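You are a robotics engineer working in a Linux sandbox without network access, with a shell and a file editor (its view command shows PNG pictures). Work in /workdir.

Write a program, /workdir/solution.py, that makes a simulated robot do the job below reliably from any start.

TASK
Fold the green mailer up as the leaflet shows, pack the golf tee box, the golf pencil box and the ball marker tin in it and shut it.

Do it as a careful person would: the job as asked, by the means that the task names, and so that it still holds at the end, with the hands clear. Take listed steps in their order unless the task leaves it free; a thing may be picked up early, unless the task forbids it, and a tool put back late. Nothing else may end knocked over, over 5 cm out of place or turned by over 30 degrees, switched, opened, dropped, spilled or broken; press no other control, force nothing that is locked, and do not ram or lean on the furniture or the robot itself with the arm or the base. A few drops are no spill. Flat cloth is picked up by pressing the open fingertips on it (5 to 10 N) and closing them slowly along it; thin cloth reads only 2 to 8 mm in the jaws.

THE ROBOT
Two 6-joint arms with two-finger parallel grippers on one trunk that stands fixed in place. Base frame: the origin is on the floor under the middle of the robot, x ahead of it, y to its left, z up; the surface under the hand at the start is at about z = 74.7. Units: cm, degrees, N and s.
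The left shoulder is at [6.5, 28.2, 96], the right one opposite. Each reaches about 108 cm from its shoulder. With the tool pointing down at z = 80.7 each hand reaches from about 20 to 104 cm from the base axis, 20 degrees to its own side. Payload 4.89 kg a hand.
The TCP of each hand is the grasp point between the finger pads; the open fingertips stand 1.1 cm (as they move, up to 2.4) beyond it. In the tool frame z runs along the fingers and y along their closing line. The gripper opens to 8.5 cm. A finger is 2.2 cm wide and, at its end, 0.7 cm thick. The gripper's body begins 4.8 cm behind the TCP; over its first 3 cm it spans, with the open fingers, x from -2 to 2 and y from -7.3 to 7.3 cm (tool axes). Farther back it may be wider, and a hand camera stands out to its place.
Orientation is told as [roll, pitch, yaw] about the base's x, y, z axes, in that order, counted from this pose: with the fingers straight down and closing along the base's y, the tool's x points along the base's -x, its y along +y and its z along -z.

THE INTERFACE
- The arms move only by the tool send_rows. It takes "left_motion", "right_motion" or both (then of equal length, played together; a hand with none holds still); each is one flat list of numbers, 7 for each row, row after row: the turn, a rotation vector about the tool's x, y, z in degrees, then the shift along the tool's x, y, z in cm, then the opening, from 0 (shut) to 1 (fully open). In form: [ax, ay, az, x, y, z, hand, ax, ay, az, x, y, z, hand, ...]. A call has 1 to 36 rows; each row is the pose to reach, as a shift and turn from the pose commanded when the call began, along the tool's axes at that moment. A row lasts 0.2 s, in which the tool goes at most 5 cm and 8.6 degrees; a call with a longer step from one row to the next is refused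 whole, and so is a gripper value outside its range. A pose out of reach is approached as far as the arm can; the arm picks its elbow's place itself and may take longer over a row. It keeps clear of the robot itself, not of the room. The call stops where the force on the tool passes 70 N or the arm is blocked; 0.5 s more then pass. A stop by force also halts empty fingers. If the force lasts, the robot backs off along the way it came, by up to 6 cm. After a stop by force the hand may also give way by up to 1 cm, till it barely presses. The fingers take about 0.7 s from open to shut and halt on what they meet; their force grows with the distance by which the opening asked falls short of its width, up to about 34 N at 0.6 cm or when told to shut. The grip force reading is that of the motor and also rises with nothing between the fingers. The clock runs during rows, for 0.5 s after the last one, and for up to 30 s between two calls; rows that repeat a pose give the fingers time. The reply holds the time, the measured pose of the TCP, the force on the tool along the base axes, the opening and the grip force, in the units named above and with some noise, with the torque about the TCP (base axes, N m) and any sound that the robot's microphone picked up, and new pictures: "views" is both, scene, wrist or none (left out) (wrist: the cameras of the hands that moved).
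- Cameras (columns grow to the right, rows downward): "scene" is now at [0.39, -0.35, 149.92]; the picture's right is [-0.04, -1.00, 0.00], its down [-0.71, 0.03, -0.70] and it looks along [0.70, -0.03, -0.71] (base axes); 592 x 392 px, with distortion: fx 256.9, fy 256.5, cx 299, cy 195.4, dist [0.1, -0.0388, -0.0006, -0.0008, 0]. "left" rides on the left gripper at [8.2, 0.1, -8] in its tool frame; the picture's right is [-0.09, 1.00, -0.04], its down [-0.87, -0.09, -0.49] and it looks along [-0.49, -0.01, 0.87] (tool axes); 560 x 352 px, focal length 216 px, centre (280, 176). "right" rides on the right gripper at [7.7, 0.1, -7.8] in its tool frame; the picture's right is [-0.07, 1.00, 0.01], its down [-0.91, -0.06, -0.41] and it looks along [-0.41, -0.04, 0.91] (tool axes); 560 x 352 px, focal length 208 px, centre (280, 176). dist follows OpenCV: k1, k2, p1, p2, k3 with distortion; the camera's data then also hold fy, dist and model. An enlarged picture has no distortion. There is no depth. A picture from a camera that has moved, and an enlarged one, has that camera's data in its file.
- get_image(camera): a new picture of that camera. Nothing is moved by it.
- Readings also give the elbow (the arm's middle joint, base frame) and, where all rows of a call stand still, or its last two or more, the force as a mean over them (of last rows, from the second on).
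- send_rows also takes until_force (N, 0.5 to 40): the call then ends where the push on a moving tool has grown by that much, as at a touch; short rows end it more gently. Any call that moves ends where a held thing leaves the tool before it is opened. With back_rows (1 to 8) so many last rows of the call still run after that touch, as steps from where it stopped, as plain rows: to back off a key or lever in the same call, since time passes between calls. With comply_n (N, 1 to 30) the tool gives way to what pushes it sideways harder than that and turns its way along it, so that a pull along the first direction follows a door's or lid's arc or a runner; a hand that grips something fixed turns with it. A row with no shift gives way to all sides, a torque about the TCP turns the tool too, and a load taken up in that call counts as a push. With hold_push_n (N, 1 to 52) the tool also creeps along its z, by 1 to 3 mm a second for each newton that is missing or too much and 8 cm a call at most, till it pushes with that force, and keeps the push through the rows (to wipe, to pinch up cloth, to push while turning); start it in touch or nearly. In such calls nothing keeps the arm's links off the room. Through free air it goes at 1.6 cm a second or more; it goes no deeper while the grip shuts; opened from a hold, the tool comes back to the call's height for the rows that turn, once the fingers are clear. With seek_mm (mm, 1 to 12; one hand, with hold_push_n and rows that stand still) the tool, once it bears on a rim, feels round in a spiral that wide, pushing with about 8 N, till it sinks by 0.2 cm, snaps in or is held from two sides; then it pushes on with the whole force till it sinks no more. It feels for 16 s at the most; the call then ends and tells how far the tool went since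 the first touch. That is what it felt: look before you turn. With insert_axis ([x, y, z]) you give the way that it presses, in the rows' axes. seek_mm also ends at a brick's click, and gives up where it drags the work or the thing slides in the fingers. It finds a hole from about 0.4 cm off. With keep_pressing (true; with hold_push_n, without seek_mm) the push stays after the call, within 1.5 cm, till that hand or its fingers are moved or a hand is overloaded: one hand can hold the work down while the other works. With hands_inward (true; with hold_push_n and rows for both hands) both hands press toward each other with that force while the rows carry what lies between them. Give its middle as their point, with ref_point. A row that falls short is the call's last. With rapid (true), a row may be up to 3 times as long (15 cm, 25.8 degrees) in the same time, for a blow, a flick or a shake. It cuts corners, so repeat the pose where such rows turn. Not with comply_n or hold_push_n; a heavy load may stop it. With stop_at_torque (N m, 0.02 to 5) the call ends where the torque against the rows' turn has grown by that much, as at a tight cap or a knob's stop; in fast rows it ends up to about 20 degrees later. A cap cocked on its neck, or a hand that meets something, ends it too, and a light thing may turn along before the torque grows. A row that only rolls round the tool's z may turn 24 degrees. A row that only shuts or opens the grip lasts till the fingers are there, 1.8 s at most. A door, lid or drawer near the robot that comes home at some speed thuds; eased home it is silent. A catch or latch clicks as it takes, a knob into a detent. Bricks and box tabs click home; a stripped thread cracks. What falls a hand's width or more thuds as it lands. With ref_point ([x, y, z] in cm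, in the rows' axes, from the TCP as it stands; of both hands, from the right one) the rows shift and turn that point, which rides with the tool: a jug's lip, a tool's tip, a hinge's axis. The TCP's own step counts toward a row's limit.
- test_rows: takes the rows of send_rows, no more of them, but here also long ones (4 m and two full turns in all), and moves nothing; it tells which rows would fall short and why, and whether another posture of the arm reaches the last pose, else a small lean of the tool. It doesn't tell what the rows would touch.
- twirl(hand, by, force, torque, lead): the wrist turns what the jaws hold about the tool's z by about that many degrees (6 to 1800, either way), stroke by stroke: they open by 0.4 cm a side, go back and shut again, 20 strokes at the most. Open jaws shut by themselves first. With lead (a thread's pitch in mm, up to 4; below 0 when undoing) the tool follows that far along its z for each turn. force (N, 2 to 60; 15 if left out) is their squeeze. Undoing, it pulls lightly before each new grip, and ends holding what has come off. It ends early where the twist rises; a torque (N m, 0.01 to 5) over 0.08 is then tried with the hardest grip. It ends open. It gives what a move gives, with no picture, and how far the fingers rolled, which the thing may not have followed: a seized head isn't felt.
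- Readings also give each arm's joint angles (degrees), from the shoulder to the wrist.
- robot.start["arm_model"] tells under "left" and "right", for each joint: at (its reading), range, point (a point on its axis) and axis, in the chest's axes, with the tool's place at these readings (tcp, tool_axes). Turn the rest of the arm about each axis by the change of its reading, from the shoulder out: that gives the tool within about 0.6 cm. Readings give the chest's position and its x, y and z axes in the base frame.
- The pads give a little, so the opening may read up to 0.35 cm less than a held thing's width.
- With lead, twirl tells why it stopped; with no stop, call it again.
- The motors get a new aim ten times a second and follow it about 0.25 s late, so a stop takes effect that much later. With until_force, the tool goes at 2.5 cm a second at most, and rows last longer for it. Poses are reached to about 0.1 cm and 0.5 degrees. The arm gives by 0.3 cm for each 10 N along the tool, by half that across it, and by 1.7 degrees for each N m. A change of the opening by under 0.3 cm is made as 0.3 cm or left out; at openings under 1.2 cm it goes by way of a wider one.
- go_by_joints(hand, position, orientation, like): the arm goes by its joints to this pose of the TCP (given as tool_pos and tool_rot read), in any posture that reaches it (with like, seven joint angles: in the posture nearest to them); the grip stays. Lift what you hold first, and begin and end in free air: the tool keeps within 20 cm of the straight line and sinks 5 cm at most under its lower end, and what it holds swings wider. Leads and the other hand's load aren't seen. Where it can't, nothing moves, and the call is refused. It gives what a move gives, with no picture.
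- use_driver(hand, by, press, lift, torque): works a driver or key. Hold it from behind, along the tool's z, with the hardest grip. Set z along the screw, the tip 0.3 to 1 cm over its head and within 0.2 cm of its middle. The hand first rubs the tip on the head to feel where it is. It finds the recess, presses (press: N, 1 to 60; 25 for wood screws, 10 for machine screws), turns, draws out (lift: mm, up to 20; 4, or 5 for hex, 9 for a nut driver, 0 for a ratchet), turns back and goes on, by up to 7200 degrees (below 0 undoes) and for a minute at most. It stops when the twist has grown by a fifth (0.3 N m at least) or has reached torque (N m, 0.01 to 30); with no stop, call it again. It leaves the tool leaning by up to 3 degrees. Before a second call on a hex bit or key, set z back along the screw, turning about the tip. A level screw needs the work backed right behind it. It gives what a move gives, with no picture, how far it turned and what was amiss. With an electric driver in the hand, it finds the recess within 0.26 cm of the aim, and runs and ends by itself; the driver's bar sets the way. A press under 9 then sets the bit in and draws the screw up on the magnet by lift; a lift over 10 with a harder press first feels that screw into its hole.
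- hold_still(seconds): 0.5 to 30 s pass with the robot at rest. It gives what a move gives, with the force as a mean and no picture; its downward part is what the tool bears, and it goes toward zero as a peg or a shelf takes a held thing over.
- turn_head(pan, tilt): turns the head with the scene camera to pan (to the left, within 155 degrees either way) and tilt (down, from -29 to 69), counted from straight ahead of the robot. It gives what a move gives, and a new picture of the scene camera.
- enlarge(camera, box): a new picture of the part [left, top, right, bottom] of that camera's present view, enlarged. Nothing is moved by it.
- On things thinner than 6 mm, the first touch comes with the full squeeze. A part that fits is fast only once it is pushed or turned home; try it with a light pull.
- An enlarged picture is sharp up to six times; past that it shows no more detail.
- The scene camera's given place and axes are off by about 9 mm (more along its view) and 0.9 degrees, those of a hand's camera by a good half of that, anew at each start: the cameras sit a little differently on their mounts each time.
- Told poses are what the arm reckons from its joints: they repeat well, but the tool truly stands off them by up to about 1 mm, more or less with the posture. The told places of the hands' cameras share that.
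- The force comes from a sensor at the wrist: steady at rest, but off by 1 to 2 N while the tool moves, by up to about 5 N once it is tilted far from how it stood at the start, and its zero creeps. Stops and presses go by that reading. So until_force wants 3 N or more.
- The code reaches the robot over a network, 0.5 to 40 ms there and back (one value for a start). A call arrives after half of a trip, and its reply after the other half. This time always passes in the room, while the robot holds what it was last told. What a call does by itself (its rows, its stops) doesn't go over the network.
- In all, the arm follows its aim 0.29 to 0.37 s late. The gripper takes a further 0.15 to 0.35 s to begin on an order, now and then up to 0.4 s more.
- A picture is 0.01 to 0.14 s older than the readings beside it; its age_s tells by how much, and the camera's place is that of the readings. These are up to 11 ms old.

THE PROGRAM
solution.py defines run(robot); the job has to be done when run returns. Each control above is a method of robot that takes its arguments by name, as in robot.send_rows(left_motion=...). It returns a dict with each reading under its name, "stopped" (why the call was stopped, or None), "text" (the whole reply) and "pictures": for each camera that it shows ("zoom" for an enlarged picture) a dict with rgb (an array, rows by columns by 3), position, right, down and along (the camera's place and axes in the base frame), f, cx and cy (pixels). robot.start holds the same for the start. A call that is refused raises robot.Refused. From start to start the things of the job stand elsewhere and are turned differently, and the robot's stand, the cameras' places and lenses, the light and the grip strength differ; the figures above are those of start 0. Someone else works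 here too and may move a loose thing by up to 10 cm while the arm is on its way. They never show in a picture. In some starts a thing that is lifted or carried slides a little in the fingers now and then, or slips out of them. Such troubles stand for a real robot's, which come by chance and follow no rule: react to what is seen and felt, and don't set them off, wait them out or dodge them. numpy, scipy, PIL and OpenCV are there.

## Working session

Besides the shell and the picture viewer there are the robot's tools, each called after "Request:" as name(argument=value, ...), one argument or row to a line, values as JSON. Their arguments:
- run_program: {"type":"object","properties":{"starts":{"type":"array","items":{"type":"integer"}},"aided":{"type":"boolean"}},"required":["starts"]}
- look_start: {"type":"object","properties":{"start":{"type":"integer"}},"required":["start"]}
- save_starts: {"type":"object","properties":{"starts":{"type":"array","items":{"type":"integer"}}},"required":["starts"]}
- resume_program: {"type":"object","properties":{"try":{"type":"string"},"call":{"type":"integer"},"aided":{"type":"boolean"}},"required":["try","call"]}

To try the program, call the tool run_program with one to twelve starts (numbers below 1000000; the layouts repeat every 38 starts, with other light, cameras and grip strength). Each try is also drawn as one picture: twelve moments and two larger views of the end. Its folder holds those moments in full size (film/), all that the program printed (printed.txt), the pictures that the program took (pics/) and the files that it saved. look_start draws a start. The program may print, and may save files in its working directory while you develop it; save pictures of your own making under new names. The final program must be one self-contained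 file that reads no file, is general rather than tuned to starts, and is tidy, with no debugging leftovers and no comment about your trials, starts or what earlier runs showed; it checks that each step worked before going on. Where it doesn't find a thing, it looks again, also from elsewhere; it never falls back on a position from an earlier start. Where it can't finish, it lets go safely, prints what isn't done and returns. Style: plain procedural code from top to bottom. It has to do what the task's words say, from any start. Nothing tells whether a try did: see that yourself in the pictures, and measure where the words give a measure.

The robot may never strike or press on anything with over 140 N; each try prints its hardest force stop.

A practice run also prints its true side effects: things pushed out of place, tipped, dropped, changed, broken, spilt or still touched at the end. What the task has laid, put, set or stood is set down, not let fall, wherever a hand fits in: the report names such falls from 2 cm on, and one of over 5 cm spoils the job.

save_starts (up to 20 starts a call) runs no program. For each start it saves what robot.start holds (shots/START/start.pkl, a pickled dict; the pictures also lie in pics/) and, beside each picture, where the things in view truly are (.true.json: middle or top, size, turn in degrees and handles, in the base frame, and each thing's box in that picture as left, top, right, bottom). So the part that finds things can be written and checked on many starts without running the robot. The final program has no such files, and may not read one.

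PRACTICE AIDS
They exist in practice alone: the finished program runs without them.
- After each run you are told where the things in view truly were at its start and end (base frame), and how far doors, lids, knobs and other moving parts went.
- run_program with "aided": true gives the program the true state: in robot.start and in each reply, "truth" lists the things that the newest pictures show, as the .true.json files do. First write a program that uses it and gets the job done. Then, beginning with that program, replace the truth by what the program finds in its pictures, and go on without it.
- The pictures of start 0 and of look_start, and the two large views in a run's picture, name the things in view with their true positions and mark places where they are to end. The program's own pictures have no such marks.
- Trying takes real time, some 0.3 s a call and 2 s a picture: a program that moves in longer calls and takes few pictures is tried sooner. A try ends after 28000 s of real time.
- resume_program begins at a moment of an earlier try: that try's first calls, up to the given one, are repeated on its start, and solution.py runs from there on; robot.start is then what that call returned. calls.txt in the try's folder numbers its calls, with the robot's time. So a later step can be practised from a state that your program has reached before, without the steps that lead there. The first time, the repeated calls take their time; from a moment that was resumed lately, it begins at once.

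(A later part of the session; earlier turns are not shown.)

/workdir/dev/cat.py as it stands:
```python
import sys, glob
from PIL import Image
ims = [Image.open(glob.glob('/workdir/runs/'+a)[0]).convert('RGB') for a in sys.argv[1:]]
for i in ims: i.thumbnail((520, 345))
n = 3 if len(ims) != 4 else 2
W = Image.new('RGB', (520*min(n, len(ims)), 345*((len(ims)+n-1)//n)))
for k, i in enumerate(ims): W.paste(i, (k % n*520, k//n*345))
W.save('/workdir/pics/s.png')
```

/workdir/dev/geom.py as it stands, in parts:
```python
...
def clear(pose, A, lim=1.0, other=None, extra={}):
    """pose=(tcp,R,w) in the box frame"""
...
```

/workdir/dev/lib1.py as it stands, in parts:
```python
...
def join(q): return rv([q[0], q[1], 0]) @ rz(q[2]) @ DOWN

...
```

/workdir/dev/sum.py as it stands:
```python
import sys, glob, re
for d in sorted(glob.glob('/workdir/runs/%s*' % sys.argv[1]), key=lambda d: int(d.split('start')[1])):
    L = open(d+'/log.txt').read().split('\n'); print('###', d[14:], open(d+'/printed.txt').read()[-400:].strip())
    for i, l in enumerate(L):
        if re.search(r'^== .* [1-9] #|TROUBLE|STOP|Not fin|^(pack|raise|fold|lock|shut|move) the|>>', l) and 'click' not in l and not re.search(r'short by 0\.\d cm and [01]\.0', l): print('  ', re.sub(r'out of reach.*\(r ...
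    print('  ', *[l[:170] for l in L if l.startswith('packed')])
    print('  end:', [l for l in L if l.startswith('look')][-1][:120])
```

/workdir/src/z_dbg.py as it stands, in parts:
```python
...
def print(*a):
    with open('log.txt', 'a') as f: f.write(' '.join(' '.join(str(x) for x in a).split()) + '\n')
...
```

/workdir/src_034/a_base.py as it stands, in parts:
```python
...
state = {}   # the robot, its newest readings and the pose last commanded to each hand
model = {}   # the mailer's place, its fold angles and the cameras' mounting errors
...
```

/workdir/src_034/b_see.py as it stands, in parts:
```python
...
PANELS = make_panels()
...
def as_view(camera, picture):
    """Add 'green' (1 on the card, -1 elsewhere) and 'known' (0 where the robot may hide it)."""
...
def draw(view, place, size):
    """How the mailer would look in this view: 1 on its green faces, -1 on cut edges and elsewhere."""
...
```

```bash
cd /workdir && python3 dev/sum.py 044 2>&1 | cut -c1-200; cat runs/044_start48/log.txt; ls runs/044_start48 runs/044_start48/pics
```

```text
### 044_start13 
   packed mar u 2.50..7.50 v 0.50..5.50 y0 z0.30 t0 | tee u -7.20..-2.40 v -3.90..5.10 y-1 z0.30 t0 | pen u -1.25..2.25 v -4.25..5.45 y0 z0.30 t0 |
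  end: look #355 t815 at 60.7,12.0,-90.4 ag 0.79 err 0.02,0.00,0.4 z0.07 L=108 T=84 LWT=84/91 LIW=95/88 RWT=84/93 RIW=95/86
### 044_start42 
   packed mar u 2.36..7.46 v 0.31..5.41 y0 z0.30 t0 | tee u -7.17..-2.37 v -3.82..5.08 y-2 z0.30 t0 | pen u -1.09..2.21 v -3.64..5.36 y0 z0.30 t0 |
  end: look #358 t856 at 68.4,15.9,-85.0 ag 0.78 err 0.04,0.02,0.0 z0.07 L=99 T=84 LWT=84/89 LIW=95/90 RWT=84/92 RIW=95/88
### 044_start43 
   packed mar u 2.20..7.40 v 0.23..5.43 y0 z0.30 t0 | tee u -6.73..-2.23 v -3.59..4.71 y0 z0.30 t0 | pen u -1.27..2.13 v -3.91..5.49 y0 z0.30 t0 |
  end: look #367 t856 at 64.8,12.8,-88.5 ag 0.75 err 0.09,-0.10,0.5 z0.03 L=100 LWT=84/91 LIW=95/89 RWT=84/90 RIW=95/89
### 044_start44 
   packed mar u 2.65..7.35 v 0.55..5.25 y0 z0.30 t0 | tee u -6.75..-2.45 v -3.45..4.65 y-1 z0.30 t0 | pen u -1.05..2.25 v -3.70..5.50 y0 z0.30 t0 |
  end: look #354 t823 at 61.4,14.8,-90.2 ag 0.87 err 0.09,0.06,0.2 z0.06 L=96 LWT=84/89 LIW=95/90 RWT=84/89 RIW=95/91
### 044_start46 
   packed mar u 2.30..7.30 v 0.20..5.20 y0 z0.30 t0 | tee u -7.45..-2.55 v -3.95..5.15 y-1 z0.30 t0 | pen u -1.40..2.00 v -4.00..5.40 y0 z0.30 t0 |
  end: look #350 t843 at 62.3,12.0,-89.2 ag 0.93 err 0.12,0.01,0.2 z0.07 L=100 LWT=84/92 LIW=95/87 RWT=84/93 RIW=95/86
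### 044_start48 
   Not finished: the flat mailer was not found
  
Traceback (most recent call last):
  File "/workdir/dev/sum.py", line 7, in <module>
    print('  end:', [l for l in L if l.startswith('look')][-1][:120])
                    ~~~~~~~~~~~~~~~~~~~~~~~~~~~~~~~~~~~~~~^^^^
IndexError: list index out of range
Not finished: the flat mailer was not found
runs/044_start48:
calls.txt
film
film.png
log.txt
pics
printed.txt
rows.pkl
solution.py

runs/044_start48/pics:
000_left.json
000_left.png
000_right.json
000_right.png
000_scene.json
000_scene.png
002_scene.json
002_scene.png
003_scene.json
003_scene.png
004_scene.json
004_scene.png
005_scene.json
005_scene.png
```

```bash
cd /workdir && cat src/b_see.py src/c_place.py
```

```text
# ---------------------------------------------------------------- the mailer's shape

def mirrored(half):
    return half + [(-u, v) for u, v in half[::-1]]


def make_panels():
    """Each panel of the flat blank: its parent, a point on its crease, its folding axis, its outline."""
    panels = {
        'base': (None, (0, 0), (0, 0), mirrored([(8.83, -5.65), (8.83, 5.65)])),
        'front wall': ('base', (0, -5.65), (-1, 0), mirrored([(8.5, -12.92), (8.5, -5.65)])),
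        'back wall': ('base', (0, 5.65), (1, 0), mirrored([(8.5, 5.65), (8.5, 12.93)])),
        'lid': ('back wall', (0, 12.93), (1, 0), mirrored([(7.7, 12.93), (7.7, 23.9)])),
        'tuck': ('lid', (0, 23.9), (1, 0), mirrored([(7.17, 23.9), (7.17, 28.4), (6.5, 29.9), (5.1, 30.45)]))}
    ear = [(8.5, 6.03), (13.1, 6.03), (13.5, 6.43), (13.5, 11.15), (11.05, 12.5), (8.5, 12.68)]
    wing = [(7.7, 13.15), (8.65, 13.27), (9.7, 13.62), (10.8, 14.3), (11.95, 15.25), (13.3, 16.85),
            (13.86, 17.9), (13.86, 21.0), (7.7, 23.25)]
    for hand, sign in SIDE.items():
        for name, parent, outline in (
                ('front ear', 'front wall', [(u, -v) for u, v in ear]),
                ('back ear', 'back wall', ear),
                ('outer wall', 'base', [(8.83, -5.73), (16.13, -5.73), (16.13, 5.73), (8.83, 5.73)]),
                ('wall top', hand + ' outer wall', [(16.13, -5.3), (16.81, -5.3), (16.81, 5.3), (16.13, 5.3)]),
                ('inner wall', hand + ' wall top', [(16.81, -5.3), (23.7, -4.98), (23.7, 4.98), (16.81, 5.3)]),
                ('wing', 'lid', wing)):
            outline = [(sign * u, v) for u, v in outline]
            panels[hand + ' ' + name] = (parent, outline[0], (0, -sign), outline)
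    return panels


PANELS = make_panels()


def make_mesh():
    """Per panel the corners of both faces and the border lines; and the cut edges in short pieces."""
    corners, borders, pieces, facing, owner = [], [], [], [], []
    for index, (name, (_, _, _, outline)) in enumerate(PANELS.items()):
        outline = np.array(outline)
        creases = [p for other, p in PANELS.items() if p[0] and name in (other, p[0])]
        lines = []
        for a, b in zip(outline, np.roll(outline, -1, 0)):
            normal = np.array([b[1] - a[1], a[0] - b[0]]) / np.linalg.norm(b - a)
            normal *= np.sign(normal @ (a - outline.mean(0)))
            lines.append([*normal, -normal @ a])
            if any(abs(normal @ axis) + abs(normal @ (a - crease)) < 0.01 for _, crease, axis, _ in creases):
                continue
            cuts = np.linspace(a, b, int(np.linalg.norm(b - a) / 1.5) + 2)
            for p, q in zip(cuts, cuts[1:]):
                pieces.append([[*p, 0], [*q, 0], [*q, CARD], [*p, CARD]])
                facing.append([*normal, 0])
                owner.append(index)
        corners.append([[*p, z] for p in np.resize(outline, (9, 2)) for z in (0, CARD)])
        borders.append(np.resize(lines, (9, 3)))
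    return [np.array(part) for part in (corners, borders, pieces, facing, owner)]


CORNERS, BORDERS, PIECES, FACING, OWNER = make_mesh()


def panel_frames(place):
    """Turns and shifts that carry the flat panels to where they stand in the base frame."""
    frames = {None: (turn_z(place['yaw']), to_base([0, 0, 0], place))}
    for name, (parent, crease, axis, _) in PANELS.items():
        fold = turn(np.array([*axis, 0]) * place.get(name, 0))
        hinge = np.array([*crease, CARD / 2])
        axes, shift = frames[parent]
        frames[name] = axes @ fold, axes @ (hinge - fold @ hinge) + shift
    return [np.array([frames[name][part] for name in PANELS]) for part in (0, 1)]


# ---------------------------------------------------------------- cameras

def mounting(camera):
    return [(camera, index) for index in range(6)]


def eye(view, place=model):
    """Position and axes (right, down, along) of a picture's camera, less its mounting error."""
    axes = np.column_stack([view['right'], view['down'], view['along']])
    error = [place.get(key, 0) for key in mounting(view['camera'])]
    return view['position'] + axes @ error[:3], axes @ turn(error[3:])


def project(view, points, place=model):
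    position, axes = eye(view, place)
    local = (points - position) @ axes
    flat = local[..., :2] / np.maximum(local[..., 2:], 0.5)
    if view.get('dist') is not None:
        square = np.minimum((flat ** 2).sum(-1, keepdims=True), 3)
        flat = flat * (1 + view['dist'][0] * square + view['dist'][1] * square ** 2)
    return flat * [view['f'], view.get('fy', view['f'])] + [view['cx'], view['cy']]


def resample(view, image, points):
    """The image's values at a grid of points in the base frame; zero outside the picture."""
    return cv2.remap(image, project(view, points).astype(np.float32), None, cv2.INTER_LINEAR)


def as_view(camera, picture):
    """Add 'green' (1 on the card, -1 elsewhere) and 'known' (0 where the robot may hide it)."""
    red, green, blue = cv2.split(cv2.GaussianBlur(picture['rgb'].astype(np.float32), (0, 0), 0.7))
    tint = (green - red) / (green + red + 20)
    level = np.clip((tint - state.get(camera + ' tint', 0.11)) / 0.06, -1, 1)
    known = (blue < 1.08 * green) | (red > green)
    known &= (np.maximum(red, green) > 70) | (level > 0.99) | (red > 1.5 * blue + 10)
    known = known.astype(np.float32)
    return dict(picture, camera=camera, tint=tint, green=level * known, known=known)


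def learn_colours(view):
    """Set the camera's limit between card and table from a view in which the mailer is placed."""
    card = draw(view, model, view['green'].shape[::-1]) > 0
    known = view['known'] > 0
    if min((card & known).sum(), (~card & known).sum()) > 500:
        inside, outside = (np.median(view['tint'][part & known]) for part in (card, ~card))
        state[view['camera'] + ' tint'] = np.clip(0.6 * inside + 0.4 * outside, 0.02, 0.17)


def take_picture(camera):
    return as_view(camera, state['robot'].get_image(camera=camera)['pictures'][camera])


def zoom(camera, points, margin=0.12):
    """An enlarged picture round these points, or the whole picture if they are out of view."""
    view = dict(state['lens'][camera])
    if camera in HANDS:
        (position, axes), (position_then, axes_then) = measured(camera), view['hand']
        change = axes @ axes_then.T
        view.update({key: change @ view[key] for key in ('right', 'down', 'along')},
                    position=position + change @ (view['position'] - position_then))
    pixels = project(view, np.reshape(points, (-1, 3)))
    pad = margin * np.ptp(pixels, axis=0).max()
    box = np.clip([pixels.min(0) - pad, pixels.max(0) + pad], 0, view['rgb'].shape[1::-1])
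    if (box[1] - box[0]).min() < 20:
        return take_picture(camera)
    reply = state['robot'].enlarge(camera=camera, box=[int(value) for value in box.ravel()])
    return as_view(camera, reply['pictures']['zoom'])


# ---------------------------------------------------------------- finding the mailer

PLACE = ['x', 'y', 'yaw']


def card_corners(place=model):
    axes, shift = panel_frames(place)
    return CORNERS @ axes.transpose(0, 2, 1) + shift[:, None]


def draw(view, place, size):
    """How the mailer would look in this view: 1 on its green faces, -1 on cut edges and elsewhere."""
    axes, shift = panel_frames(place)
    position = eye(view, place)[0]
    pieces = PIECES @ axes[OWNER].transpose(0, 2, 1) + shift[OWNER, None]
    toward = np.einsum('nij,nj,ni->n', axes[OWNER], FACING, position - pieces[:, 0]) > 0
    pieces, owner = pieces[toward], OWNER[toward]
    ends = (pieces.mean(1) - shift[:, None]) @ axes
    rays = (position - shift[:, None]) @ axes - ends
    along = (CARD / 2 - ends[..., 2]) / (rays[..., 2] + 1e-9)
    hits = ends + rays * along[..., None]
    hits[..., 2] = 1
    hidden = ((hits @ BORDERS.transpose(0, 2, 1)).max(2) < 0.1) & (along > 0) & (along < 1)
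    hidden[owner, np.arange(len(owner))] = False

    def fine(points):
        return np.round((project(view, points, place) * 2 + 0.5) * 16).astype(np.int32)

    image = np.zeros(np.multiply(view['green'].shape, 2), np.uint8)
    for corners in fine(CORNERS @ axes.transpose(0, 2, 1) + shift[:, None]):
        cv2.fillConvexPoly(image, cv2.convexHull(corners), 255, shift=4)
    for piece in fine(pieces[~hidden.any(0)]):
        cv2.fillConvexPoly(image, piece, 0, shift=4)
    image = cv2.resize(image, view['green'].shape[::-1], interpolation=cv2.INTER_AREA)
    return cv2.resize(image, size, interpolation=cv2.INTER_AREA).astype(np.float32) / 127.5 - 1


def agreement(views, place):
    """Green seen on the drawn mailer less other colours seen on it, as a share of all green seen."""
    score = sum(((draw(view, place, view['green'].shape[::-1]) + 1) / 2 * view['green']).sum() for view in views)
    return score / (1 + sum(np.maximum(view['green'], 0).sum() for view in views))


def spread(key):
    """How far a value may plausibly lie from its last estimate, and a change that just shows."""
    if key in PANELS:
        return 15, 0.3
    if isinstance(key, tuple):
        return (1.0 if key[0] == 'scene' else 0.5), 0.05
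    return (10, 0.15) if key == 'yaw' else (5, 0.05)


def fit(views, place, keys, scales=(16, 16, 8, 8, 4, 4, 2, 2, 2)):
    """Adjust the named values, from coarse to fine, until the drawn mailer matches the pictures."""
    first = np.array([place.get(key, 0) for key in keys], float)
    sigma, nudge = np.array([spread(key) for key in keys]).T
    values = first.copy()
    for scale in scales:
        place = {**place, **dict(zip(keys, values))}
        normal, pull = np.diag(1 / sigma ** 2), (first - values) / sigma ** 2
        for view in views:
            size = tuple(max(4, side // scale) for side in view['green'].shape[::-1])
            known, green = (cv2.resize(view[part], size, interpolation=cv2.INTER_AREA) for part in ('known', 'green'))

            def misfit(change):
                return cv2.GaussianBlur(known * draw(view, {**place, **change}, size) - green, (3, 3), 0).ravel()

            error = misfit({})
            slopes = np.zeros((len(keys), error.size), np.float32)
            for index, (key, step) in enumerate(zip(keys, nudge * scale)):
                if not isinstance(key, tuple) or key[0] == view['camera']:
                    slopes[index] = (misfit({key: place[key] + step}) - misfit({key: place[key] - step})) / (2 * step)
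            weighted = slopes / (1 + error ** 2 * 4 / scale)
            normal += weighted @ slopes.T
            pull -= weighted @ error
        values += np.clip(np.linalg.solve(normal, pull), -4 * nudge * scale, 4 * nudge * scale)
    return {**place, **dict(zip(keys, values))}


def table_grid():
    """Points a centimetre apart at table height; rows run along x and columns along y."""
    x, y = np.mgrid[0:140, -70:100]
    return np.dstack([x, y, np.full(x.shape, model['z'])])


def footprint(place, grid):
    """The cells of the grid that the mailer covers, seen from above."""
    image = np.zeros(grid.shape[:2], np.uint8)
    for corners in card_corners(place):
        cells = np.round((corners - grid[0, 0])[:, 1::-1] * 16).astype(np.int32)
        cv2.fillConvexPoly(image, cv2.convexHull(cells), 1, shift=4)
    return image


def search_blank(view):
    """The best place for the flat blank anywhere on the table, and how well it matches there."""
    grid = table_grid()
    seen = cv2.copyMakeBorder(resample(view, view['green'], grid), *[34] * 4, cv2.BORDER_CONSTANT)
    best = (-np.inf, {})
    for yaw in range(-270, 90, 6):
        shape = footprint(dict(zip('xyz', grid[34, 34]), yaw=yaw), grid[:69, :69]).astype(np.float32)
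        _, score, _, (column, row) = cv2.minMaxLoc(cv2.matchTemplate(seen, shape / shape.sum(), cv2.TM_CCORR))
        if score > best[0]:
            best = score, dict(zip('xyz', grid[row, column]), yaw=yaw)
    return best


def find_blank():
    """Take the hands out of the way and find the flat blank; returns the head camera's view."""
    move({'left': [(np.array([48.0, 46, 106]), DOWN, 0)], 'right': [(np.array([48.0, -38, 106]), DOWN, 0)]})
    for pan, tilt in ((4, 50), (25, 50), (-15, 50), (4, 66)):
        view = as_view('scene', state['robot'].turn_head(pan=pan, tilt=tilt)['pictures']['scene'])
        state['lens']['scene'] = view
        score, place = search_blank(view)
        if score > 0.45:
            model.update(fit([view], {**model, **place}, PLACE, (4, 2, 2)))
            learn_colours(view)
            return view
    raise RuntimeError('the flat mailer was not found')


def calibrate():
    """Work out the cameras' mounting errors from the flat blank, seen from two poses of each hand."""
    move({hand: [pose([SIDE[hand] * 19, 7, 21], aim(180 + 90 * SIDE[hand], OUTWARD[hand], 15))] for hand in HANDS})
    wait(0.5)
    views = [take_picture(hand) for hand in HANDS]
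    park()
    wait(0.5)
    views += [zoom(camera, card_corners()) for camera in ('scene', *HANDS)]
    keep('cal', views)  #DBG
    model.update(follow(views, model))
    for view in views[2:]:
        learn_colours(view)
    views = [as_view(view['camera'], view) for view in views]
    model.update(fit(views, model, PLACE + mounting('scene') + mounting('left') + mounting('right')))
    compare('cal', views)  #DBG


def follow(views, place):
    """The mailer's place in these views, also where it has been moved by a hand's width."""
    best = fit(views, place, PLACE, (32, 16, 16, 8))
    if np.hypot(best['x'] - place['x'], best['y'] - place['y']) > 3:
        guesses = [fit(views, {**best, 'yaw': best['yaw'] + change}, PLACE, (32, 32, 16, 16, 8, 8)) for change in (-30, 0, 30)]
        best = max(guesses, key=lambda guess: agreement(views, guess))
    return best


def look(*changed):
    """Measure the mailer's place and folds from the lookouts; changed names the folds just worked on."""
    park()
    wait(0.5)
    folds = [name for name, (parent, *_) in PANELS.items()
             if name not in state['locked'] and (name in changed or max(abs(model[name]), abs(model.get(parent, 0))) > 5)]
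    guesses = [model, {**model, **{name: 0 for name in changed}}]
    views = [zoom(camera, [card_corners(guess) for guess in guesses]) for camera in ('scene', *HANDS)]
    keep('look', views, changed)  #DBG
    best = max(guesses + [follow(views, guess) for guess in guesses], key=lambda guess: agreement(views, guess))
    for scales in ((8, 8, 4), (4, 4, 2, 2)):
        for name in changed:
            best = max(({**best, name: angle} for angle in range(-30, 116, 3)), key=lambda guess: agreement(views, guess))
        best = fit(views, best, PLACE + folds, scales)
    model.update(best)
    compare('look', views)  #DBG
    if agreement(views, model) < 0.5:
        raise RuntimeError('the mailer is not where it was')


def confirm_place(hand):
    """Check with the free hand's camera that the mailer was not moved before it was held."""
    view = zoom(hand, card_corners())
    seen = fit([view], model, PLACE, (16, 16, 8, 4, 4))
    show('confirm %s' % np.round([seen[k] - model[k] for k in PLACE], 2))  #DBG
    if np.hypot(seen['x'] - model['x'], seen['y'] - model['y']) > 1 or abs(seen['yaw'] - model['yaw']) > 4:
        raise RuntimeError('the mailer has moved')


# ---------------------------------------------------------------- sliding the blank into reach

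# For each stage of the work: the (x, y, yaw) that suits the arms best, its leeway,
# the outline that card and hands need on the table, and the points that must lie on the table.
STAGES = {
    'walls': ((62, 19, -90), (8, 4, 5),
              [(14, -13), (24, -5), (26, 0), (24, 5), (14, 7), (14, 21), (7, 31), (-7, 31), (-24, 25), (-24, -5), (-14, -13)],
              [(-9, -6), (9, -6), (1, -14), (4, -14)]),
    'sides': ((60, 17, -88), (6, 6, 5),
              [(25, -11), (25, 11), (18, 15), (-30, 13), (-36, -2), (-25, -11)],
              [(-12, -7), (12, -7)]),
    'lid': ((60, 12, -90), (6, 5, 5),
            [(15, -11), (19, 15), (-28, 12), (-28, -9)],
            [(-9, -7), (9, -7)])}


def signed_distance(mask):
    mask = mask.astype(np.uint8)
    return cv2.distanceTransform(mask, cv2.DIST_L2, 5) - cv2.distanceTransform(1 - mask, cv2.DIST_L2, 5)


def map_table(view):
    """For each cell of the table grid: how far it lies inside the table's edge and from other things."""
    grid = table_grid()
    red, green, blue = cv2.split(np.log(resample(view, view['rgb'], grid).astype(np.float32) + 10))
    colour = np.dstack([red - blue, green - (red + blue) / 2, green])
    from_blank = -signed_distance(footprint(model, grid))
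    wood = np.median(colour[(from_blank > 2) & (from_blank < 8)], axis=0)
    warmth, hue, light = cv2.split(colour - wood)
    bare = (warmth > -0.06 - 0.25 * abs(wood[0])) & (np.abs(hue) < 0.08 + 0.3 * abs(wood[1])) | (from_blank < 1.5)
    top = cv2.morphologyEx((bare & (light > -0.2) | (from_blank < 0)).astype(np.uint8), cv2.MORPH_OPEN, np.ones((5, 5)))
    _, labels = cv2.connectedComponents(top | (from_blank < 2.5))
    patch = (labels == labels.flat[from_blank.argmin()]) & (top > 0) & (from_blank > 2.5)
    table = np.zeros(top.shape, np.uint8)
    cv2.fillConvexPoly(table, cv2.convexHull(cv2.findNonZero((patch | (from_blank < -2)).astype(np.uint8))), 1)
    inside = signed_distance(table)
    things = cv2.morphologyEx((~bare & (inside > 2)).astype(np.uint8), cv2.MORPH_OPEN, np.ones((3, 3)))
    return inside, signed_distance(things == 0)


def carried(points, places):
    """Where points of the blank lie in the base frame for each (x, y, yaw) of places."""
    places = np.asarray(places, float)[..., None, :]
    c, s = cos_sin(places[..., 2])
    u, v = np.asarray(points, float).T
    return np.stack([places[..., 0] + c * u - s * v, places[..., 1] + s * u + c * v], -1)


def shortfall(field, points, places, wanted):
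    """By how much the least value of a table map under these points of the blank stays below wanted."""
    cells = np.clip(np.round(carried(points, places) - table_grid()[0, 0, :2]).astype(int), 0, np.subtract(field.shape, 1))
    return np.maximum(0, wanted - field[cells[..., 0], cells[..., 1]].min(-1))


def place_cost(stage, places):
    """How ill each (x, y, yaw) suits a stage of the work: for the arms, the other things and the table's edge."""
    best, leeway, room, footing = STAGES[stage]
    inside, clearance = state['map']
    offset = np.array(places, float) - best
    offset[..., 2] -= 0.4 * offset[..., 0]
    border = np.linspace(room, np.roll(room, 1, 0), 8).reshape(-1, 2)
    right_wrist = carried([(3.6, -31 if stage == 'walls' else -18)], places)[..., 0, :]
    near_left_shoulder = np.maximum(0, right_wrist @ [-1, 1] - 2)
    return (((offset / leeway) ** 2).sum(-1) + 2 * shortfall(clearance, border, places, 3) ** 2
            + 3 * shortfall(inside, footing, places, 3) ** 2 + 2 * near_left_shoulder ** 2)


def choose_place(stage):
    places = np.mgrid[42:77, 0:37, -104:-69:2].reshape(3, -1).T.astype(float)
    cost = place_cost(stage, places)
    if stage != 'walls':
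        outline = to_mailer(card_corners()[:, ::2].reshape(-1, 3))
        for way in np.linspace([model[key] for key in PLACE], places, 6)[1:-1]:
            cost += shortfall(state['map'][1], np.unique(outline[outline[:, 2] < 3, :2].round(), axis=0), way, 1.5) ** 2
    return places[cost.argmin()]


def plan_slide(goal, inside, clearance):
    """Places through which the blank goes to the goal, turning by 45 degrees at most between two."""
    start = np.array([model[key] for key in PLACE])
    vias = start + np.mgrid[-16:17:4, -16:17:4, 0:1.1:0.25].reshape(3, -1).T * [1, 1, goal[2] - start[2]]
    vias[:, :2] += (goal - start)[:2] / 2
    ways = np.concatenate([np.linspace(start, vias, 8)[1:], np.linspace(vias, goal, 8)[1:]])
    cost = (shortfall(clearance, PIECES[:, 0, :2], ways, 2) ** 2 + shortfall(inside, [(0, 0)], ways, 9) ** 2).sum(0)
    via = vias[(cost + (((vias - (start + goal) / 2) / [8, 8, 30]) ** 2).sum(1)).argmin()]
    stops = [start, goal] if np.allclose(via, (start + goal) / 2) else [start, via, goal]
    return [place for a, b in zip(stops, stops[1:]) for place in np.linspace(a, b, int(abs(b[2] - a[2]) / 45) + 2)[1:]]


def choose_corners(way, inside, clearance):
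    """Fingertip places in two opposite inner corners of the outline that stay side by side on this way."""
    pairs = [[(-11.7, 13.5), (11.7, 13.5)]]
    for u, v in ((14.28, 6.88), (11.7, 13.5), (8.45, 24.4)):
        pairs += [[(-14.28, -6.88), (u, v)], [(-u, v), (14.28, -6.88)]]

    def cost(pair):
        left, right = carried(pair, way).transpose(1, 0, 2)
        stretch = max(np.linalg.norm(left - [6, 42], axis=1).max(), np.linalg.norm(right - [6, -42], axis=1).max())
        return (max(0, 24 - (left - right)[:, 1].min()) + 2 * max(0, stretch - 86) + 0.1 * np.abs(left - right)[:, 0].max()
                + max(0, 36 - left[:, 0].min())
                + 3 * shortfall(inside, pair, way[0], 5) + 3 * shortfall(clearance, pair, way[0], 6))

    return np.array(min(pairs, key=cost))


def slide_to(goal, inside, clearance):
    """Two fingertips touch the table, which tells its height, close in on the blank and slide it."""
    def between(place, z, gap):
        axes = turn_z(place[2]) @ aim(180)
        return {hand: [(np.array([*spot, model['z'] + z + tip_length(0)]), axes, 0)]
                for hand, spot in zip(HANDS, carried(corners + outward * gap, place))}

    def follow_on(*stops, **options):
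        move({hand: [between(*stop)[hand][0] for stop in stops] for hand in HANDS}, **options)

    before = np.array([model[key] for key in PLACE])
    corners = choose_corners(np.linspace(before, goal, 12), inside, clearance)
    outward = np.sign(corners) * [(1.3, 0.2) if abs(v - 13.5) < 1 else (0.8, 0.8) for _, v in corners]
    follow_on((before, 19, 2))
    wait(0.5)
    views = [take_picture(hand) for hand in HANDS]
    model.update(fit(views, follow(views, model), PLACE + ['z']))
    compare('hover', views)  #DBG
    start = np.array([model[key] for key in PLACE])
    follow_on((start, 10, 2), (start, 3.5, 2))
    heights = []
    for hand in HANDS:
        if move({hand: between(start, -2, 2)[hand]}, step=0.25, until_force=4):
            heights.append(fingertip(hand)[2])
    if not heights:
        raise RuntimeError('the fingers did not reach the table')
    model['z'] += min(heights)
    show('touch %s z %.2f %s' % (np.round(heights, 2), model['z'], corners.tolist()))  #DBG
    follow_on((start, 0.03, 2), (start, 0.03, 0), (start, 0.03, 0), step=0.5)
    show('caged')  #DBG
    follow_on(*[(place, 0.03, 0) for place in np.linspace(start, goal, 12)], step=0.8)
    model.update(zip(PLACE, goal))
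    show('slid')  #DBG
    follow_on((goal, 0.03, 1), (goal, 1, 1), (goal, 16, 1))


def place_blank():
    inside, clearance = state['map'] = map_table(find_blank())
    goal = choose_place('walls')
    for _ in range(4):
        show('via %s' % np.round(plan_slide(goal, inside, clearance)).tolist())  #DBG
        try:
            for place in plan_slide(goal, inside, clearance):
                slide_to(place, inside, clearance)
        except RuntimeError as trouble:
            print('slide the blank: %s' % trouble)
            let_go()
        find_blank()
        if np.all(np.abs([model[key] for key in PLACE] - goal) < (4, 4, 6)):
            break
    calibrate()
    state['map'] = map_table(state['lens']['scene'])
```

```bash
cd /workdir && python3 dev/cat.py 044_start48/pics/002_scene.png 044_start48/pics/003_scene.png 044_start48/pics/000_left.png 044_start48/pics/000_right.png; sed -i "s/\[l for l in L if l.startswith('look')\]\[-1\]/(['']+[l for l in L if l.startswith('look')])[-1]/" dev/sum.py; python3 dev/sum.py 044 2>&1 | cut -c1-200 | tail -n +19; grep -h -E "gripped" runs/044*/log.txt | sed -E 's/ h[0-9]+ s.* R([0-9])/ R\1/; s/ F.*//; s/gripped//' | paste - - - 
```

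```text
  end: 
### 044_start49 
   packed mar u 2.05..7.35 v 0.19..5.49 y0 z0.30 t0 | tee u -7.59..-2.79 v -4.02..4.98 y-1 z0.30 t0 | pen u -1.63..1.87 v -4.25..5.45 y0 z0.30 t0 |
  end: look #348 t815 at 61.8,15.0,-87.3 ag 0.89 err 0.06,0.01,0.3 z0.13 L=101 LWT=84/94 LIW=95/86 RWT=84/91 RIW=95/89
### 044_start50 
   packed mar u 2.61..7.41 v 0.63..5.43 y0 z0.30 t0 | tee u -6.94..-2.64 v -3.53..4.47 y0 z0.30 t0 | pen u -1.28..2.32 v -4.32..5.48 y0 z0.30 t0 |
  end: look #357 t830 at 64.6,16.1,-87.5 ag 0.92 err 0.07,0.01,-0.5 z0.11 L=96 LWT=84/89 LIW=95/91 RWT=84/88 RIW=95/91
### 044_start53 
   packed mar u 2.05..7.35 v 0.19..5.49 y0 z0.30 t0 | tee u -7.53..-2.63 v -3.97..5.13 y-2 z0.30 t0 | pen u -1.59..2.01 v -4.61..5.39 y0 z0.30 t0 |
  end: look #352 t828 at 63.7,11.9,-88.9 ag 0.85 err 0.12,0.05,-0.1 z0.03 L=99 LWT=84/89 LIW=95/91 RWT=84/93 RIW=95/86
### 044_start55 
   >>#35 right hand  joint 3 at its end; short by 1.6 cm and 3.0 degrees)
   packed mar u 2.10..7.40 v 0.07..5.37 y0 z0.30 t0 | tee u -7.19..-2.39 v -3.97..4.93 y0 z0.30 t0 | pen u -1.59..2.01 v -4.60..5.40 y0 z0.30 t0 |
  end: look #364 t848 at 70.8,21.0,-88.1 ag 0.83 err -0.10,-0.04,0.1 z-0.00 L=101 LWT=84/89 LIW=95/91 RWT=84/92 RIW=95/87
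### 044_start57 
   packed mar u 2.45..7.35 v 0.45..5.35 y0 z0.40 t0 | tee u -6.85..-2.15 v -3.85..5.05 y0 z0.30 t0 | pen u -1.00..2.40 v -4.00..5.40 y0 z0.40 t0 |
  end: look #350 t826 at 60.4,12.9,-89.2 ag 0.71 err -0.10,0.02,-0.8 z0.03 LWT=84/93 LIW=95/87 RWT=84/89 RIW=95/91
### 044_start76 
   packed mar u 2.85..7.55 v 0.35..5.05 y0 z0.30 t0 | tee u -6.80..-2.20 v -3.85..4.65 y0 z0.30 t0 | pen u -0.85..2.65 v -4.20..5.40 y0 z0.30 t0 |
  end: look #351 t816 at 62.1,12.0,-89.2 ag 0.91 err -0.15,-0.01,-0.8 z0.02 LWT=84/92 LIW=95/88 RWT=84/89 RIW=95/90
 1.23 25.7N c3.80 R5.00	 1.14 12.5N c4.40 R4.79	 0.73 10.3N c3.10 R3.46
 1.27 43.3N c3.80 R5.08	 1.22 16.3N c4.10 R4.47	 0.79 16.3N c2.80 R3.16
 1.19 27.7N c3.80 R5.13	 1.19 10.6N c4.00 R4.40	 0.96 10.7N c2.90 R3.35
 1.18 34.2N c3.80 R4.64	 1.26 10.0N c3.90 R4.25	 0.65 10.1N c3.00 R3.28
 1.19 24.8N c3.80 R5.04	 1.40 9.3N c4.40 R4.85	 0.76 12.2N c2.90 R3.36
 1.23 24.4N c3.80 R5.28	 1.36 9.9N c4.30 R4.72	 0.95 11.6N c3.00 R3.44
 1.16 41.0N c3.80 R4.80	 1.28 11.9N c3.60 R3.97	 0.71 11.1N c3.20 R3.47
 1.25 23.2N c3.80 R5.29	 1.25 12.6N c4.40 R4.81	 0.83 12.9N c3.20 R3.59
 1.27 39.9N c3.80 R5.24	 1.64 11.0N c4.20 R4.49	 0.92 11.4N c3.20 R3.56
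 1.32 22.7N c3.80 R4.83	 1.18 10.7N c4.30 R4.62	 0.79 12.3N c3.00 R3.33
 1.29 27.9N c3.80 R4.61	 1.27 11.1N c4.10 R4.46	 0.77 11.3N c3.10 R3.46
```

View /workdir/pics/s.png

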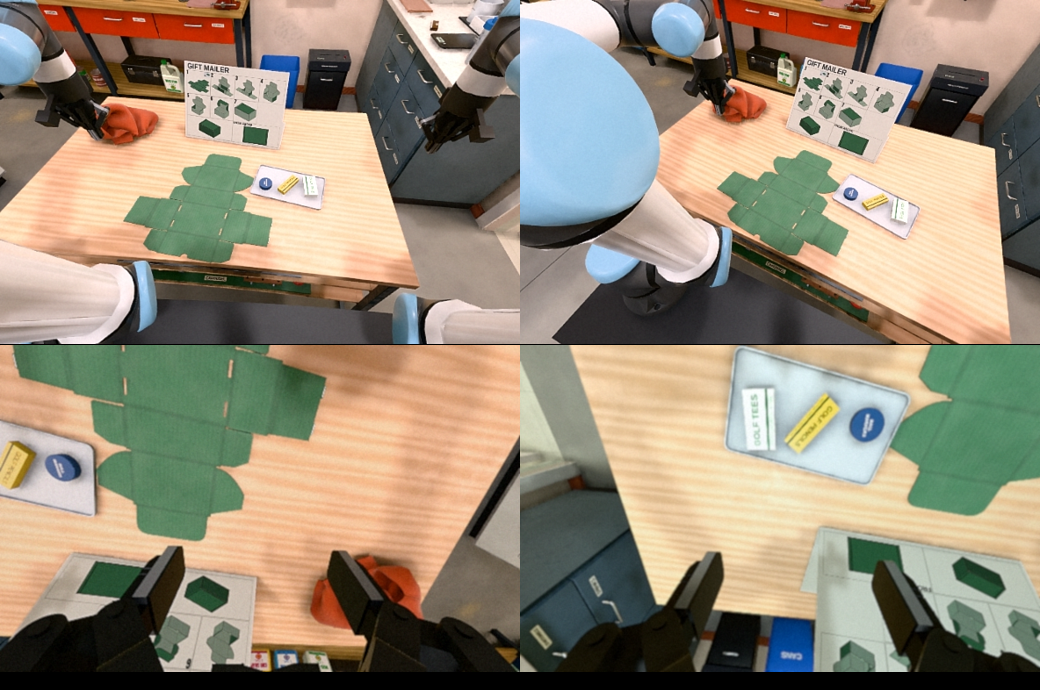

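```bash
cd /workdir && ls shots | tr '\n' ' '; ls shots/0 shots/0/pics 2>/dev/null; ls dev
```

```text
0 1 10 11 12 13 14 15 16 17 18 19 2 3 4 5 6 7 8 9 shots/0:
pics
start.pkl

shots/0/pics:
000_left.json
000_left.png
000_left.true.json
000_right.json
000_right.png
000_right.true.json
000_scene.json
000_scene.png
000_scene.true.json
b.sh
cat.py
chk.py
e1.py
e2.py
e3.py
e4.py
e5.py
ed.py
feas.py
feas2.py
feas3.py
fits.py
geom.py
last.sh
lib0.py
lib1.py
lid.py
logs.sh
mk.sh
r1.py
r2.py
r3.py
r4.py
r5.py
r6.py
r7.py
rect.py
sheet.py
steps.py
sum.py
sweep.py
t1.py
t10.py
t11.py
t2.py
t3.py
t4.py
t5.py
t6.py
t7.py
t8.py
t9.py
top.py
util.py
```

Request:
save_starts(
  starts=[48,77,78,79,80,81,82,83,84,85,86,87,88,89,90,91,92,93,94,95],
)

```text
shots/48: start.pkl, pics/000_scene.true.json, pics/000_right.true.json, pics/000_left.true.json
shots/77: start.pkl, pics/000_scene.true.json, pics/000_right.true.json, pics/000_left.true.json
shots/78: start.pkl, pics/000_scene.true.json, pics/000_right.true.json, pics/000_left.true.json
shots/79: start.pkl, pics/000_scene.true.json, pics/000_right.true.json, pics/000_left.true.json
shots/80: start.pkl, pics/000_scene.true.json, pics/000_right.true.json, pics/000_left.true.json
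shots/81: start.pkl, pics/000_scene.true.json, pics/000_right.true.json, pics/000_left.true.json
shots/82: start.pkl, pics/000_scene.true.json, pics/000_right.true.json, pics/000_left.true.json
shots/83: start.pkl, pics/000_scene.true.json, pics/000_right.true.json, pics/000_left.true.json
shots/84: start.pkl, pics/000_scene.true.json, pics/000_right.true.json, pics/000_left.true.json
shots/85: start.pkl, pics/000_scene.true.json, pics/000_right.true.json, pics/000_left.true.json
shots/86: start.pkl, pics/000_scene.true.json, pics/000_right.true.json, pics/000_left.true.json
shots/87: start.pkl, pics/000_scene.true.json, pics/000_right.true.json, pics/000_left.true.json
shots/88: start.pkl, pics/000_scene.true.json, pics/000_right.true.json, pics/000_left.true.json
shots/89: start.pkl, pics/000_scene.true.json, pics/000_right.true.json, pics/000_left.true.json
shots/90: start.pkl, pics/000_scene.true.json, pics/000_right.true.json, pics/000_left.true.json
shots/91: start.pkl, pics/000_scene.true.json, pics/000_right.true.json, pics/000_left.true.json
shots/92: start.pkl, pics/000_scene.true.json, pics/000_right.true.json, pics/000_left.true.json
shots/93: start.pkl, pics/000_scene.true.json, pics/000_right.true.json, pics/000_left.true.json
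shots/94: start.pkl, pics/000_scene.true.json, pics/000_right.true.json, pics/000_left.true.json
shots/95: start.pkl, pics/000_scene.true.json, pics/000_right.true.json, pics/000_left.true.json
```

Request:
save_starts(
  starts=[114,115,116,117,118,119,120,121,122,123,124,125,126,127,128,129,130,131,132,133],
)

```text
shots/114: start.pkl, pics/000_scene.true.json, pics/000_right.true.json, pics/000_left.true.json
shots/115: start.pkl, pics/000_scene.true.json, pics/000_right.true.json, pics/000_left.true.json
shots/116: start.pkl, pics/000_scene.true.json, pics/000_right.true.json, pics/000_left.true.json
shots/117: start.pkl, pics/000_scene.true.json, pics/000_right.true.json, pics/000_left.true.json
shots/118: start.pkl, pics/000_scene.true.json, pics/000_right.true.json, pics/000_left.true.json
shots/119: start.pkl, pics/000_scene.true.json, pics/000_right.true.json, pics/000_left.true.json
shots/120: start.pkl, pics/000_scene.true.json, pics/000_right.true.json, pics/000_left.true.json
shots/121: start.pkl, pics/000_scene.true.json, pics/000_right.true.json, pics/000_left.true.json
shots/122: start.pkl, pics/000_scene.true.json, pics/000_right.true.json, pics/000_left.true.json
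shots/123: start.pkl, pics/000_scene.true.json, pics/000_right.true.json, pics/000_left.true.json
shots/124: start.pkl, pics/000_scene.true.json, pics/000_right.true.json, pics/000_left.true.json
shots/125: start.pkl, pics/000_scene.true.json, pics/000_right.true.json, pics/000_left.true.json
shots/126: start.pkl, pics/000_scene.true.json, pics/000_right.true.json, pics/000_left.true.json
shots/127: start.pkl, pics/000_scene.true.json, pics/000_right.true.json, pics/000_left.true.json
shots/128: start.pkl, pics/000_scene.true.json, pics/000_right.true.json, pics/000_left.true.json
shots/129: start.pkl, pics/000_scene.true.json, pics/000_right.true.json, pics/000_left.true.json
shots/130: start.pkl, pics/000_scene.true.json, pics/000_right.true.json, pics/000_left.true.json
shots/131: start.pkl, pics/000_scene.true.json, pics/000_right.true.json, pics/000_left.true.json
shots/132: start.pkl, pics/000_scene.true.json, pics/000_right.true.json, pics/000_left.true.json
shots/133: start.pkl, pics/000_scene.true.json, pics/000_right.true.json, pics/000_left.true.json
```

Request:
save_starts(
  starts=[152,153,154,155,156,157,158,159,160,161,162,163,164,165,166,167,168,169,170,171],
)

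```text
shots/152: start.pkl, pics/000_scene.true.json, pics/000_right.true.json, pics/000_left.true.json
shots/153: start.pkl, pics/000_scene.true.json, pics/000_right.true.json, pics/000_left.true.json
shots/154: start.pkl, pics/000_scene.true.json, pics/000_right.true.json, pics/000_left.true.json
shots/155: start.pkl, pics/000_scene.true.json, pics/000_right.true.json, pics/000_left.true.json
shots/156: start.pkl, pics/000_scene.true.json, pics/000_right.true.json, pics/000_left.true.json
shots/157: start.pkl, pics/000_scene.true.json, pics/000_right.true.json, pics/000_left.true.json
shots/158: start.pkl, pics/000_scene.true.json, pics/000_right.true.json, pics/000_left.true.json
shots/159: start.pkl, pics/000_scene.true.json, pics/000_right.true.json, pics/000_left.true.json
shots/160: start.pkl, pics/000_scene.true.json, pics/000_right.true.json, pics/000_left.true.json
shots/161: start.pkl, pics/000_scene.true.json, pics/000_right.true.json, pics/000_left.true.json
shots/162: start.pkl, pics/000_scene.true.json, pics/000_right.true.json, pics/000_left.true.json
shots/163: start.pkl, pics/000_scene.true.json, pics/000_right.true.json, pics/000_left.true.json
shots/164: start.pkl, pics/000_scene.true.json, pics/000_right.true.json, pics/000_left.true.json
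shots/165: start.pkl, pics/000_scene.true.json, pics/000_right.true.json, pics/000_left.true.json
shots/166: start.pkl, pics/000_scene.true.json, pics/000_right.true.json, pics/000_left.true.json
shots/167: start.pkl, pics/000_scene.true.json, pics/000_right.true.json, pics/000_left.true.json
shots/168: start.pkl, pics/000_scene.true.json, pics/000_right.true.json, pics/000_left.true.json
shots/169: start.pkl, pics/000_scene.true.json, pics/000_right.true.json, pics/000_left.true.json
shots/170: start.pkl, pics/000_scene.true.json, pics/000_right.true.json, pics/000_left.true.json
shots/171: start.pkl, pics/000_scene.true.json, pics/000_right.true.json, pics/000_left.true.json
```

Request:
save_starts(
  starts=[190,191,192,193,194,195,196,197,198,199,200,201,202,203,204,205,206,207,208,209],
)

```text
shots/190: start.pkl, pics/000_scene.true.json, pics/000_right.true.json, pics/000_left.true.json
shots/191: start.pkl, pics/000_scene.true.json, pics/000_right.true.json, pics/000_left.true.json
shots/192: start.pkl, pics/000_scene.true.json, pics/000_right.true.json, pics/000_left.true.json
shots/193: start.pkl, pics/000_scene.true.json, pics/000_right.true.json, pics/000_left.true.json
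shots/194: start.pkl, pics/000_scene.true.json, pics/000_right.true.json, pics/000_left.true.json
shots/195: start.pkl, pics/000_scene.true.json, pics/000_right.true.json, pics/000_left.true.json
shots/196: start.pkl, pics/000_scene.true.json, pics/000_right.true.json, pics/000_left.true.json
shots/197: start.pkl, pics/000_scene.true.json, pics/000_right.true.json, pics/000_left.true.json
shots/198: start.pkl, pics/000_scene.true.json, pics/000_right.true.json, pics/000_left.true.json
shots/199: start.pkl, pics/000_scene.true.json, pics/000_right.true.json, pics/000_left.true.json
shots/200: start.pkl, pics/000_scene.true.json, pics/000_right.true.json, pics/000_left.true.json
shots/201: start.pkl, pics/000_scene.true.json, pics/000_right.true.json, pics/000_left.true.json
shots/202: start.pkl, pics/000_scene.true.json, pics/000_right.true.json, pics/000_left.true.json
shots/203: start.pkl, pics/000_scene.true.json, pics/000_right.true.json, pics/000_left.true.json
shots/204: start.pkl, pics/000_scene.true.json, pics/000_right.true.json, pics/000_left.true.json
shots/205: start.pkl, pics/000_scene.true.json, pics/000_right.true.json, pics/000_left.true.json
shots/206: start.pkl, pics/000_scene.true.json, pics/000_right.true.json, pics/000_left.true.json
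shots/207: start.pkl, pics/000_scene.true.json, pics/000_right.true.json, pics/000_left.true.json
shots/208: start.pkl, pics/000_scene.true.json, pics/000_right.true.json, pics/000_left.true.json
shots/209: start.pkl, pics/000_scene.true.json, pics/000_right.true.json, pics/000_left.true.json
```

```bash
cd /workdir/dev && cat > t12.py <<'EOF'
import pickle, glob, sys, json, os
exec(''.join(open('../src/%s.py' % f).read() for f in ('a_base', 'b_see', 'c_place', 'e_pack')))
np.set_printoptions(precision=2, suppress=True, linewidth=200)
def load(n):
    s = pickle.load(open('../shots/%d/start.pkl' % n, 'rb')); T = {}
    for c in ('scene', 'left', 'right'):
        j = json.load(open('../shots/%d/pics/000_%s.true.json' % (n, c)))
        for t in (j if isinstance(j, list) else j.get('things', j.get('truth'))): T[t['name']] = t
    m = T['green mailer']; state.clear(); model.clear(); model.update({k: 0. for k in PANELS}, x=m['centre'][0], y=m['centre'][1], yaw=m['yaw'], z=m['foot_top_z'][0])
    return s, T
NS = sorted(int(d) for d in os.listdir('../shots'))
if __name__ == '__main__':
  R = []
  for n in NS:
    s, T = load(n)
    for i, c in enumerate(('scene', 'left', 'right')):
        v = as_view(c, s['pictures'][c]); card = (draw(v, model, v['green'].shape[::-1]) > 0).astype('u1')
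        core = cv2.erode(card, np.ones((9, 9))) > 0; ring = (cv2.dilate(card, np.ones((41, 41))) > 0) & (cv2.dilate(card, np.ones((11, 11))) == 0); k = v['known'] > 0
        if (core & k).sum() < 800: continue
        R.append([n, i, np.median(v['tint'][core & k]), np.median(v['tint'][ring & k]), np.median(v['tint'][(card == 0) & k]), k[core].mean(), *np.median(v['rgb'][core & k], 0), *np.median(v['rgb'][ring & k], 0)])
  R = np.array(R); print(np.percentile(R[:, 2:], [0, 2, 10, 50, 90, 98, 100], axis=0))
  print(R[np.argsort(R[:, 2])[:14]]); print(R[np.argsort(-R[:, 3])[:8]])
EOF
python3 t12.py
```

```text
[[  0.12  -0.17  -0.17   0.87  50.    93.    57.   153.   123.    65.  ]
 [  0.14  -0.15  -0.14   0.91  55.   101.    65.   162.88 135.    83.  ]
 [  0.17  -0.12  -0.11   0.98  65.   111.7   75.7  178.7  148.7   93.  ]
 [  0.22  -0.08  -0.06   1.    82.   135.    96.   214.   180.   123.  ]
 [  0.28  -0.04  -0.01   1.   103.3  166.   119.   251.3  210.3  152.3 ]
 [  0.3   -0.02   0.01   1.   117.   181.36 135.06 255.   231.12 173.06]
 [  0.32   0.03   0.06   1.   136.   208.   156.   255.   240.   203.  ]]
[[197.     2.     0.12  -0.08  -0.08   0.99 118.   153.   101.   253.   212.   108.  ]
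 [195.     1.     0.13  -0.05  -0.07   1.   113.   149.   103.   255.   231.   153.  ]
 [131.     2.     0.14  -0.09  -0.09   1.   123.   166.   110.   250.   201.   157.  ]
 [131.     1.     0.14  -0.11  -0.06   1.   116.   157.   118.   246.   191.   171.  ]
 [ 48.     0.     0.14  -0.08  -0.05   1.   112.   152.   117.   250.   201.   164.  ]
 [198.     1.     0.14  -0.11  -0.1    1.   111.   152.   100.   249.   198.   126.  ]
 [122.     0.     0.14  -0.11  -0.09   1.    80.   111.    90.   214.   168.   118.  ]
 [161.     0.     0.15  -0.15  -0.09   1.    78.   107.    73.   180.   131.    92.  ]
 [197.     0.     0.15  -0.09  -0.04   1.   108.   150.   114.   248.   204.   121.  ]
 [126.     0.     0.15  -0.1   -0.08   1.    97.   134.   106.   210.   172.   117.  ]
 [167.     0.     0.15  -0.09  -0.07   0.97  95.   133.   106.   250.   201.   163.  ]
 [ 10.     1.     0.15  -0.1   -0.1    1.    90.   126.    88.   224.   181.   121.  ]
 [199.     1.     0.15  -0.07  -0.08   1.   112.   156.   119.   254.   221.   160.  ]
 [ 12.     2.     0.15  -0.08  -0.08   0.95  93.   131.    93.   189.   158.    89.  ]]
[[ 82.     0.     0.3    0.03   0.06   1.    70.   139.   112.   174.   186.   130.  ]
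 [ 16.     0.     0.25   0.01   0.04   0.9   83.   144.   105.   221.   227.   142.  ]
 [  9.     2.     0.32   0.01   0.01   1.    69.   143.   114.   187.   190.   169.  ]
 [131.     0.     0.18  -0.02  -0.01   1.   136.   202.   139.   253.   240.   203.  ]
 [ 16.     2.     0.21  -0.02  -0.01   0.99  78.   124.    97.   199.   192.   125.  ]
 [160.     0.     0.23  -0.02  -0.02   0.97  84.   141.    89.   248.   236.   146.  ]
 [195.     0.     0.19  -0.02  -0.01   1.    99.   150.    96.   253.   238.   146.  ]
 [196.     2.     0.29  -0.02  -0.02   1.    70.   135.   103.   167.   160.   125.  ]]
```

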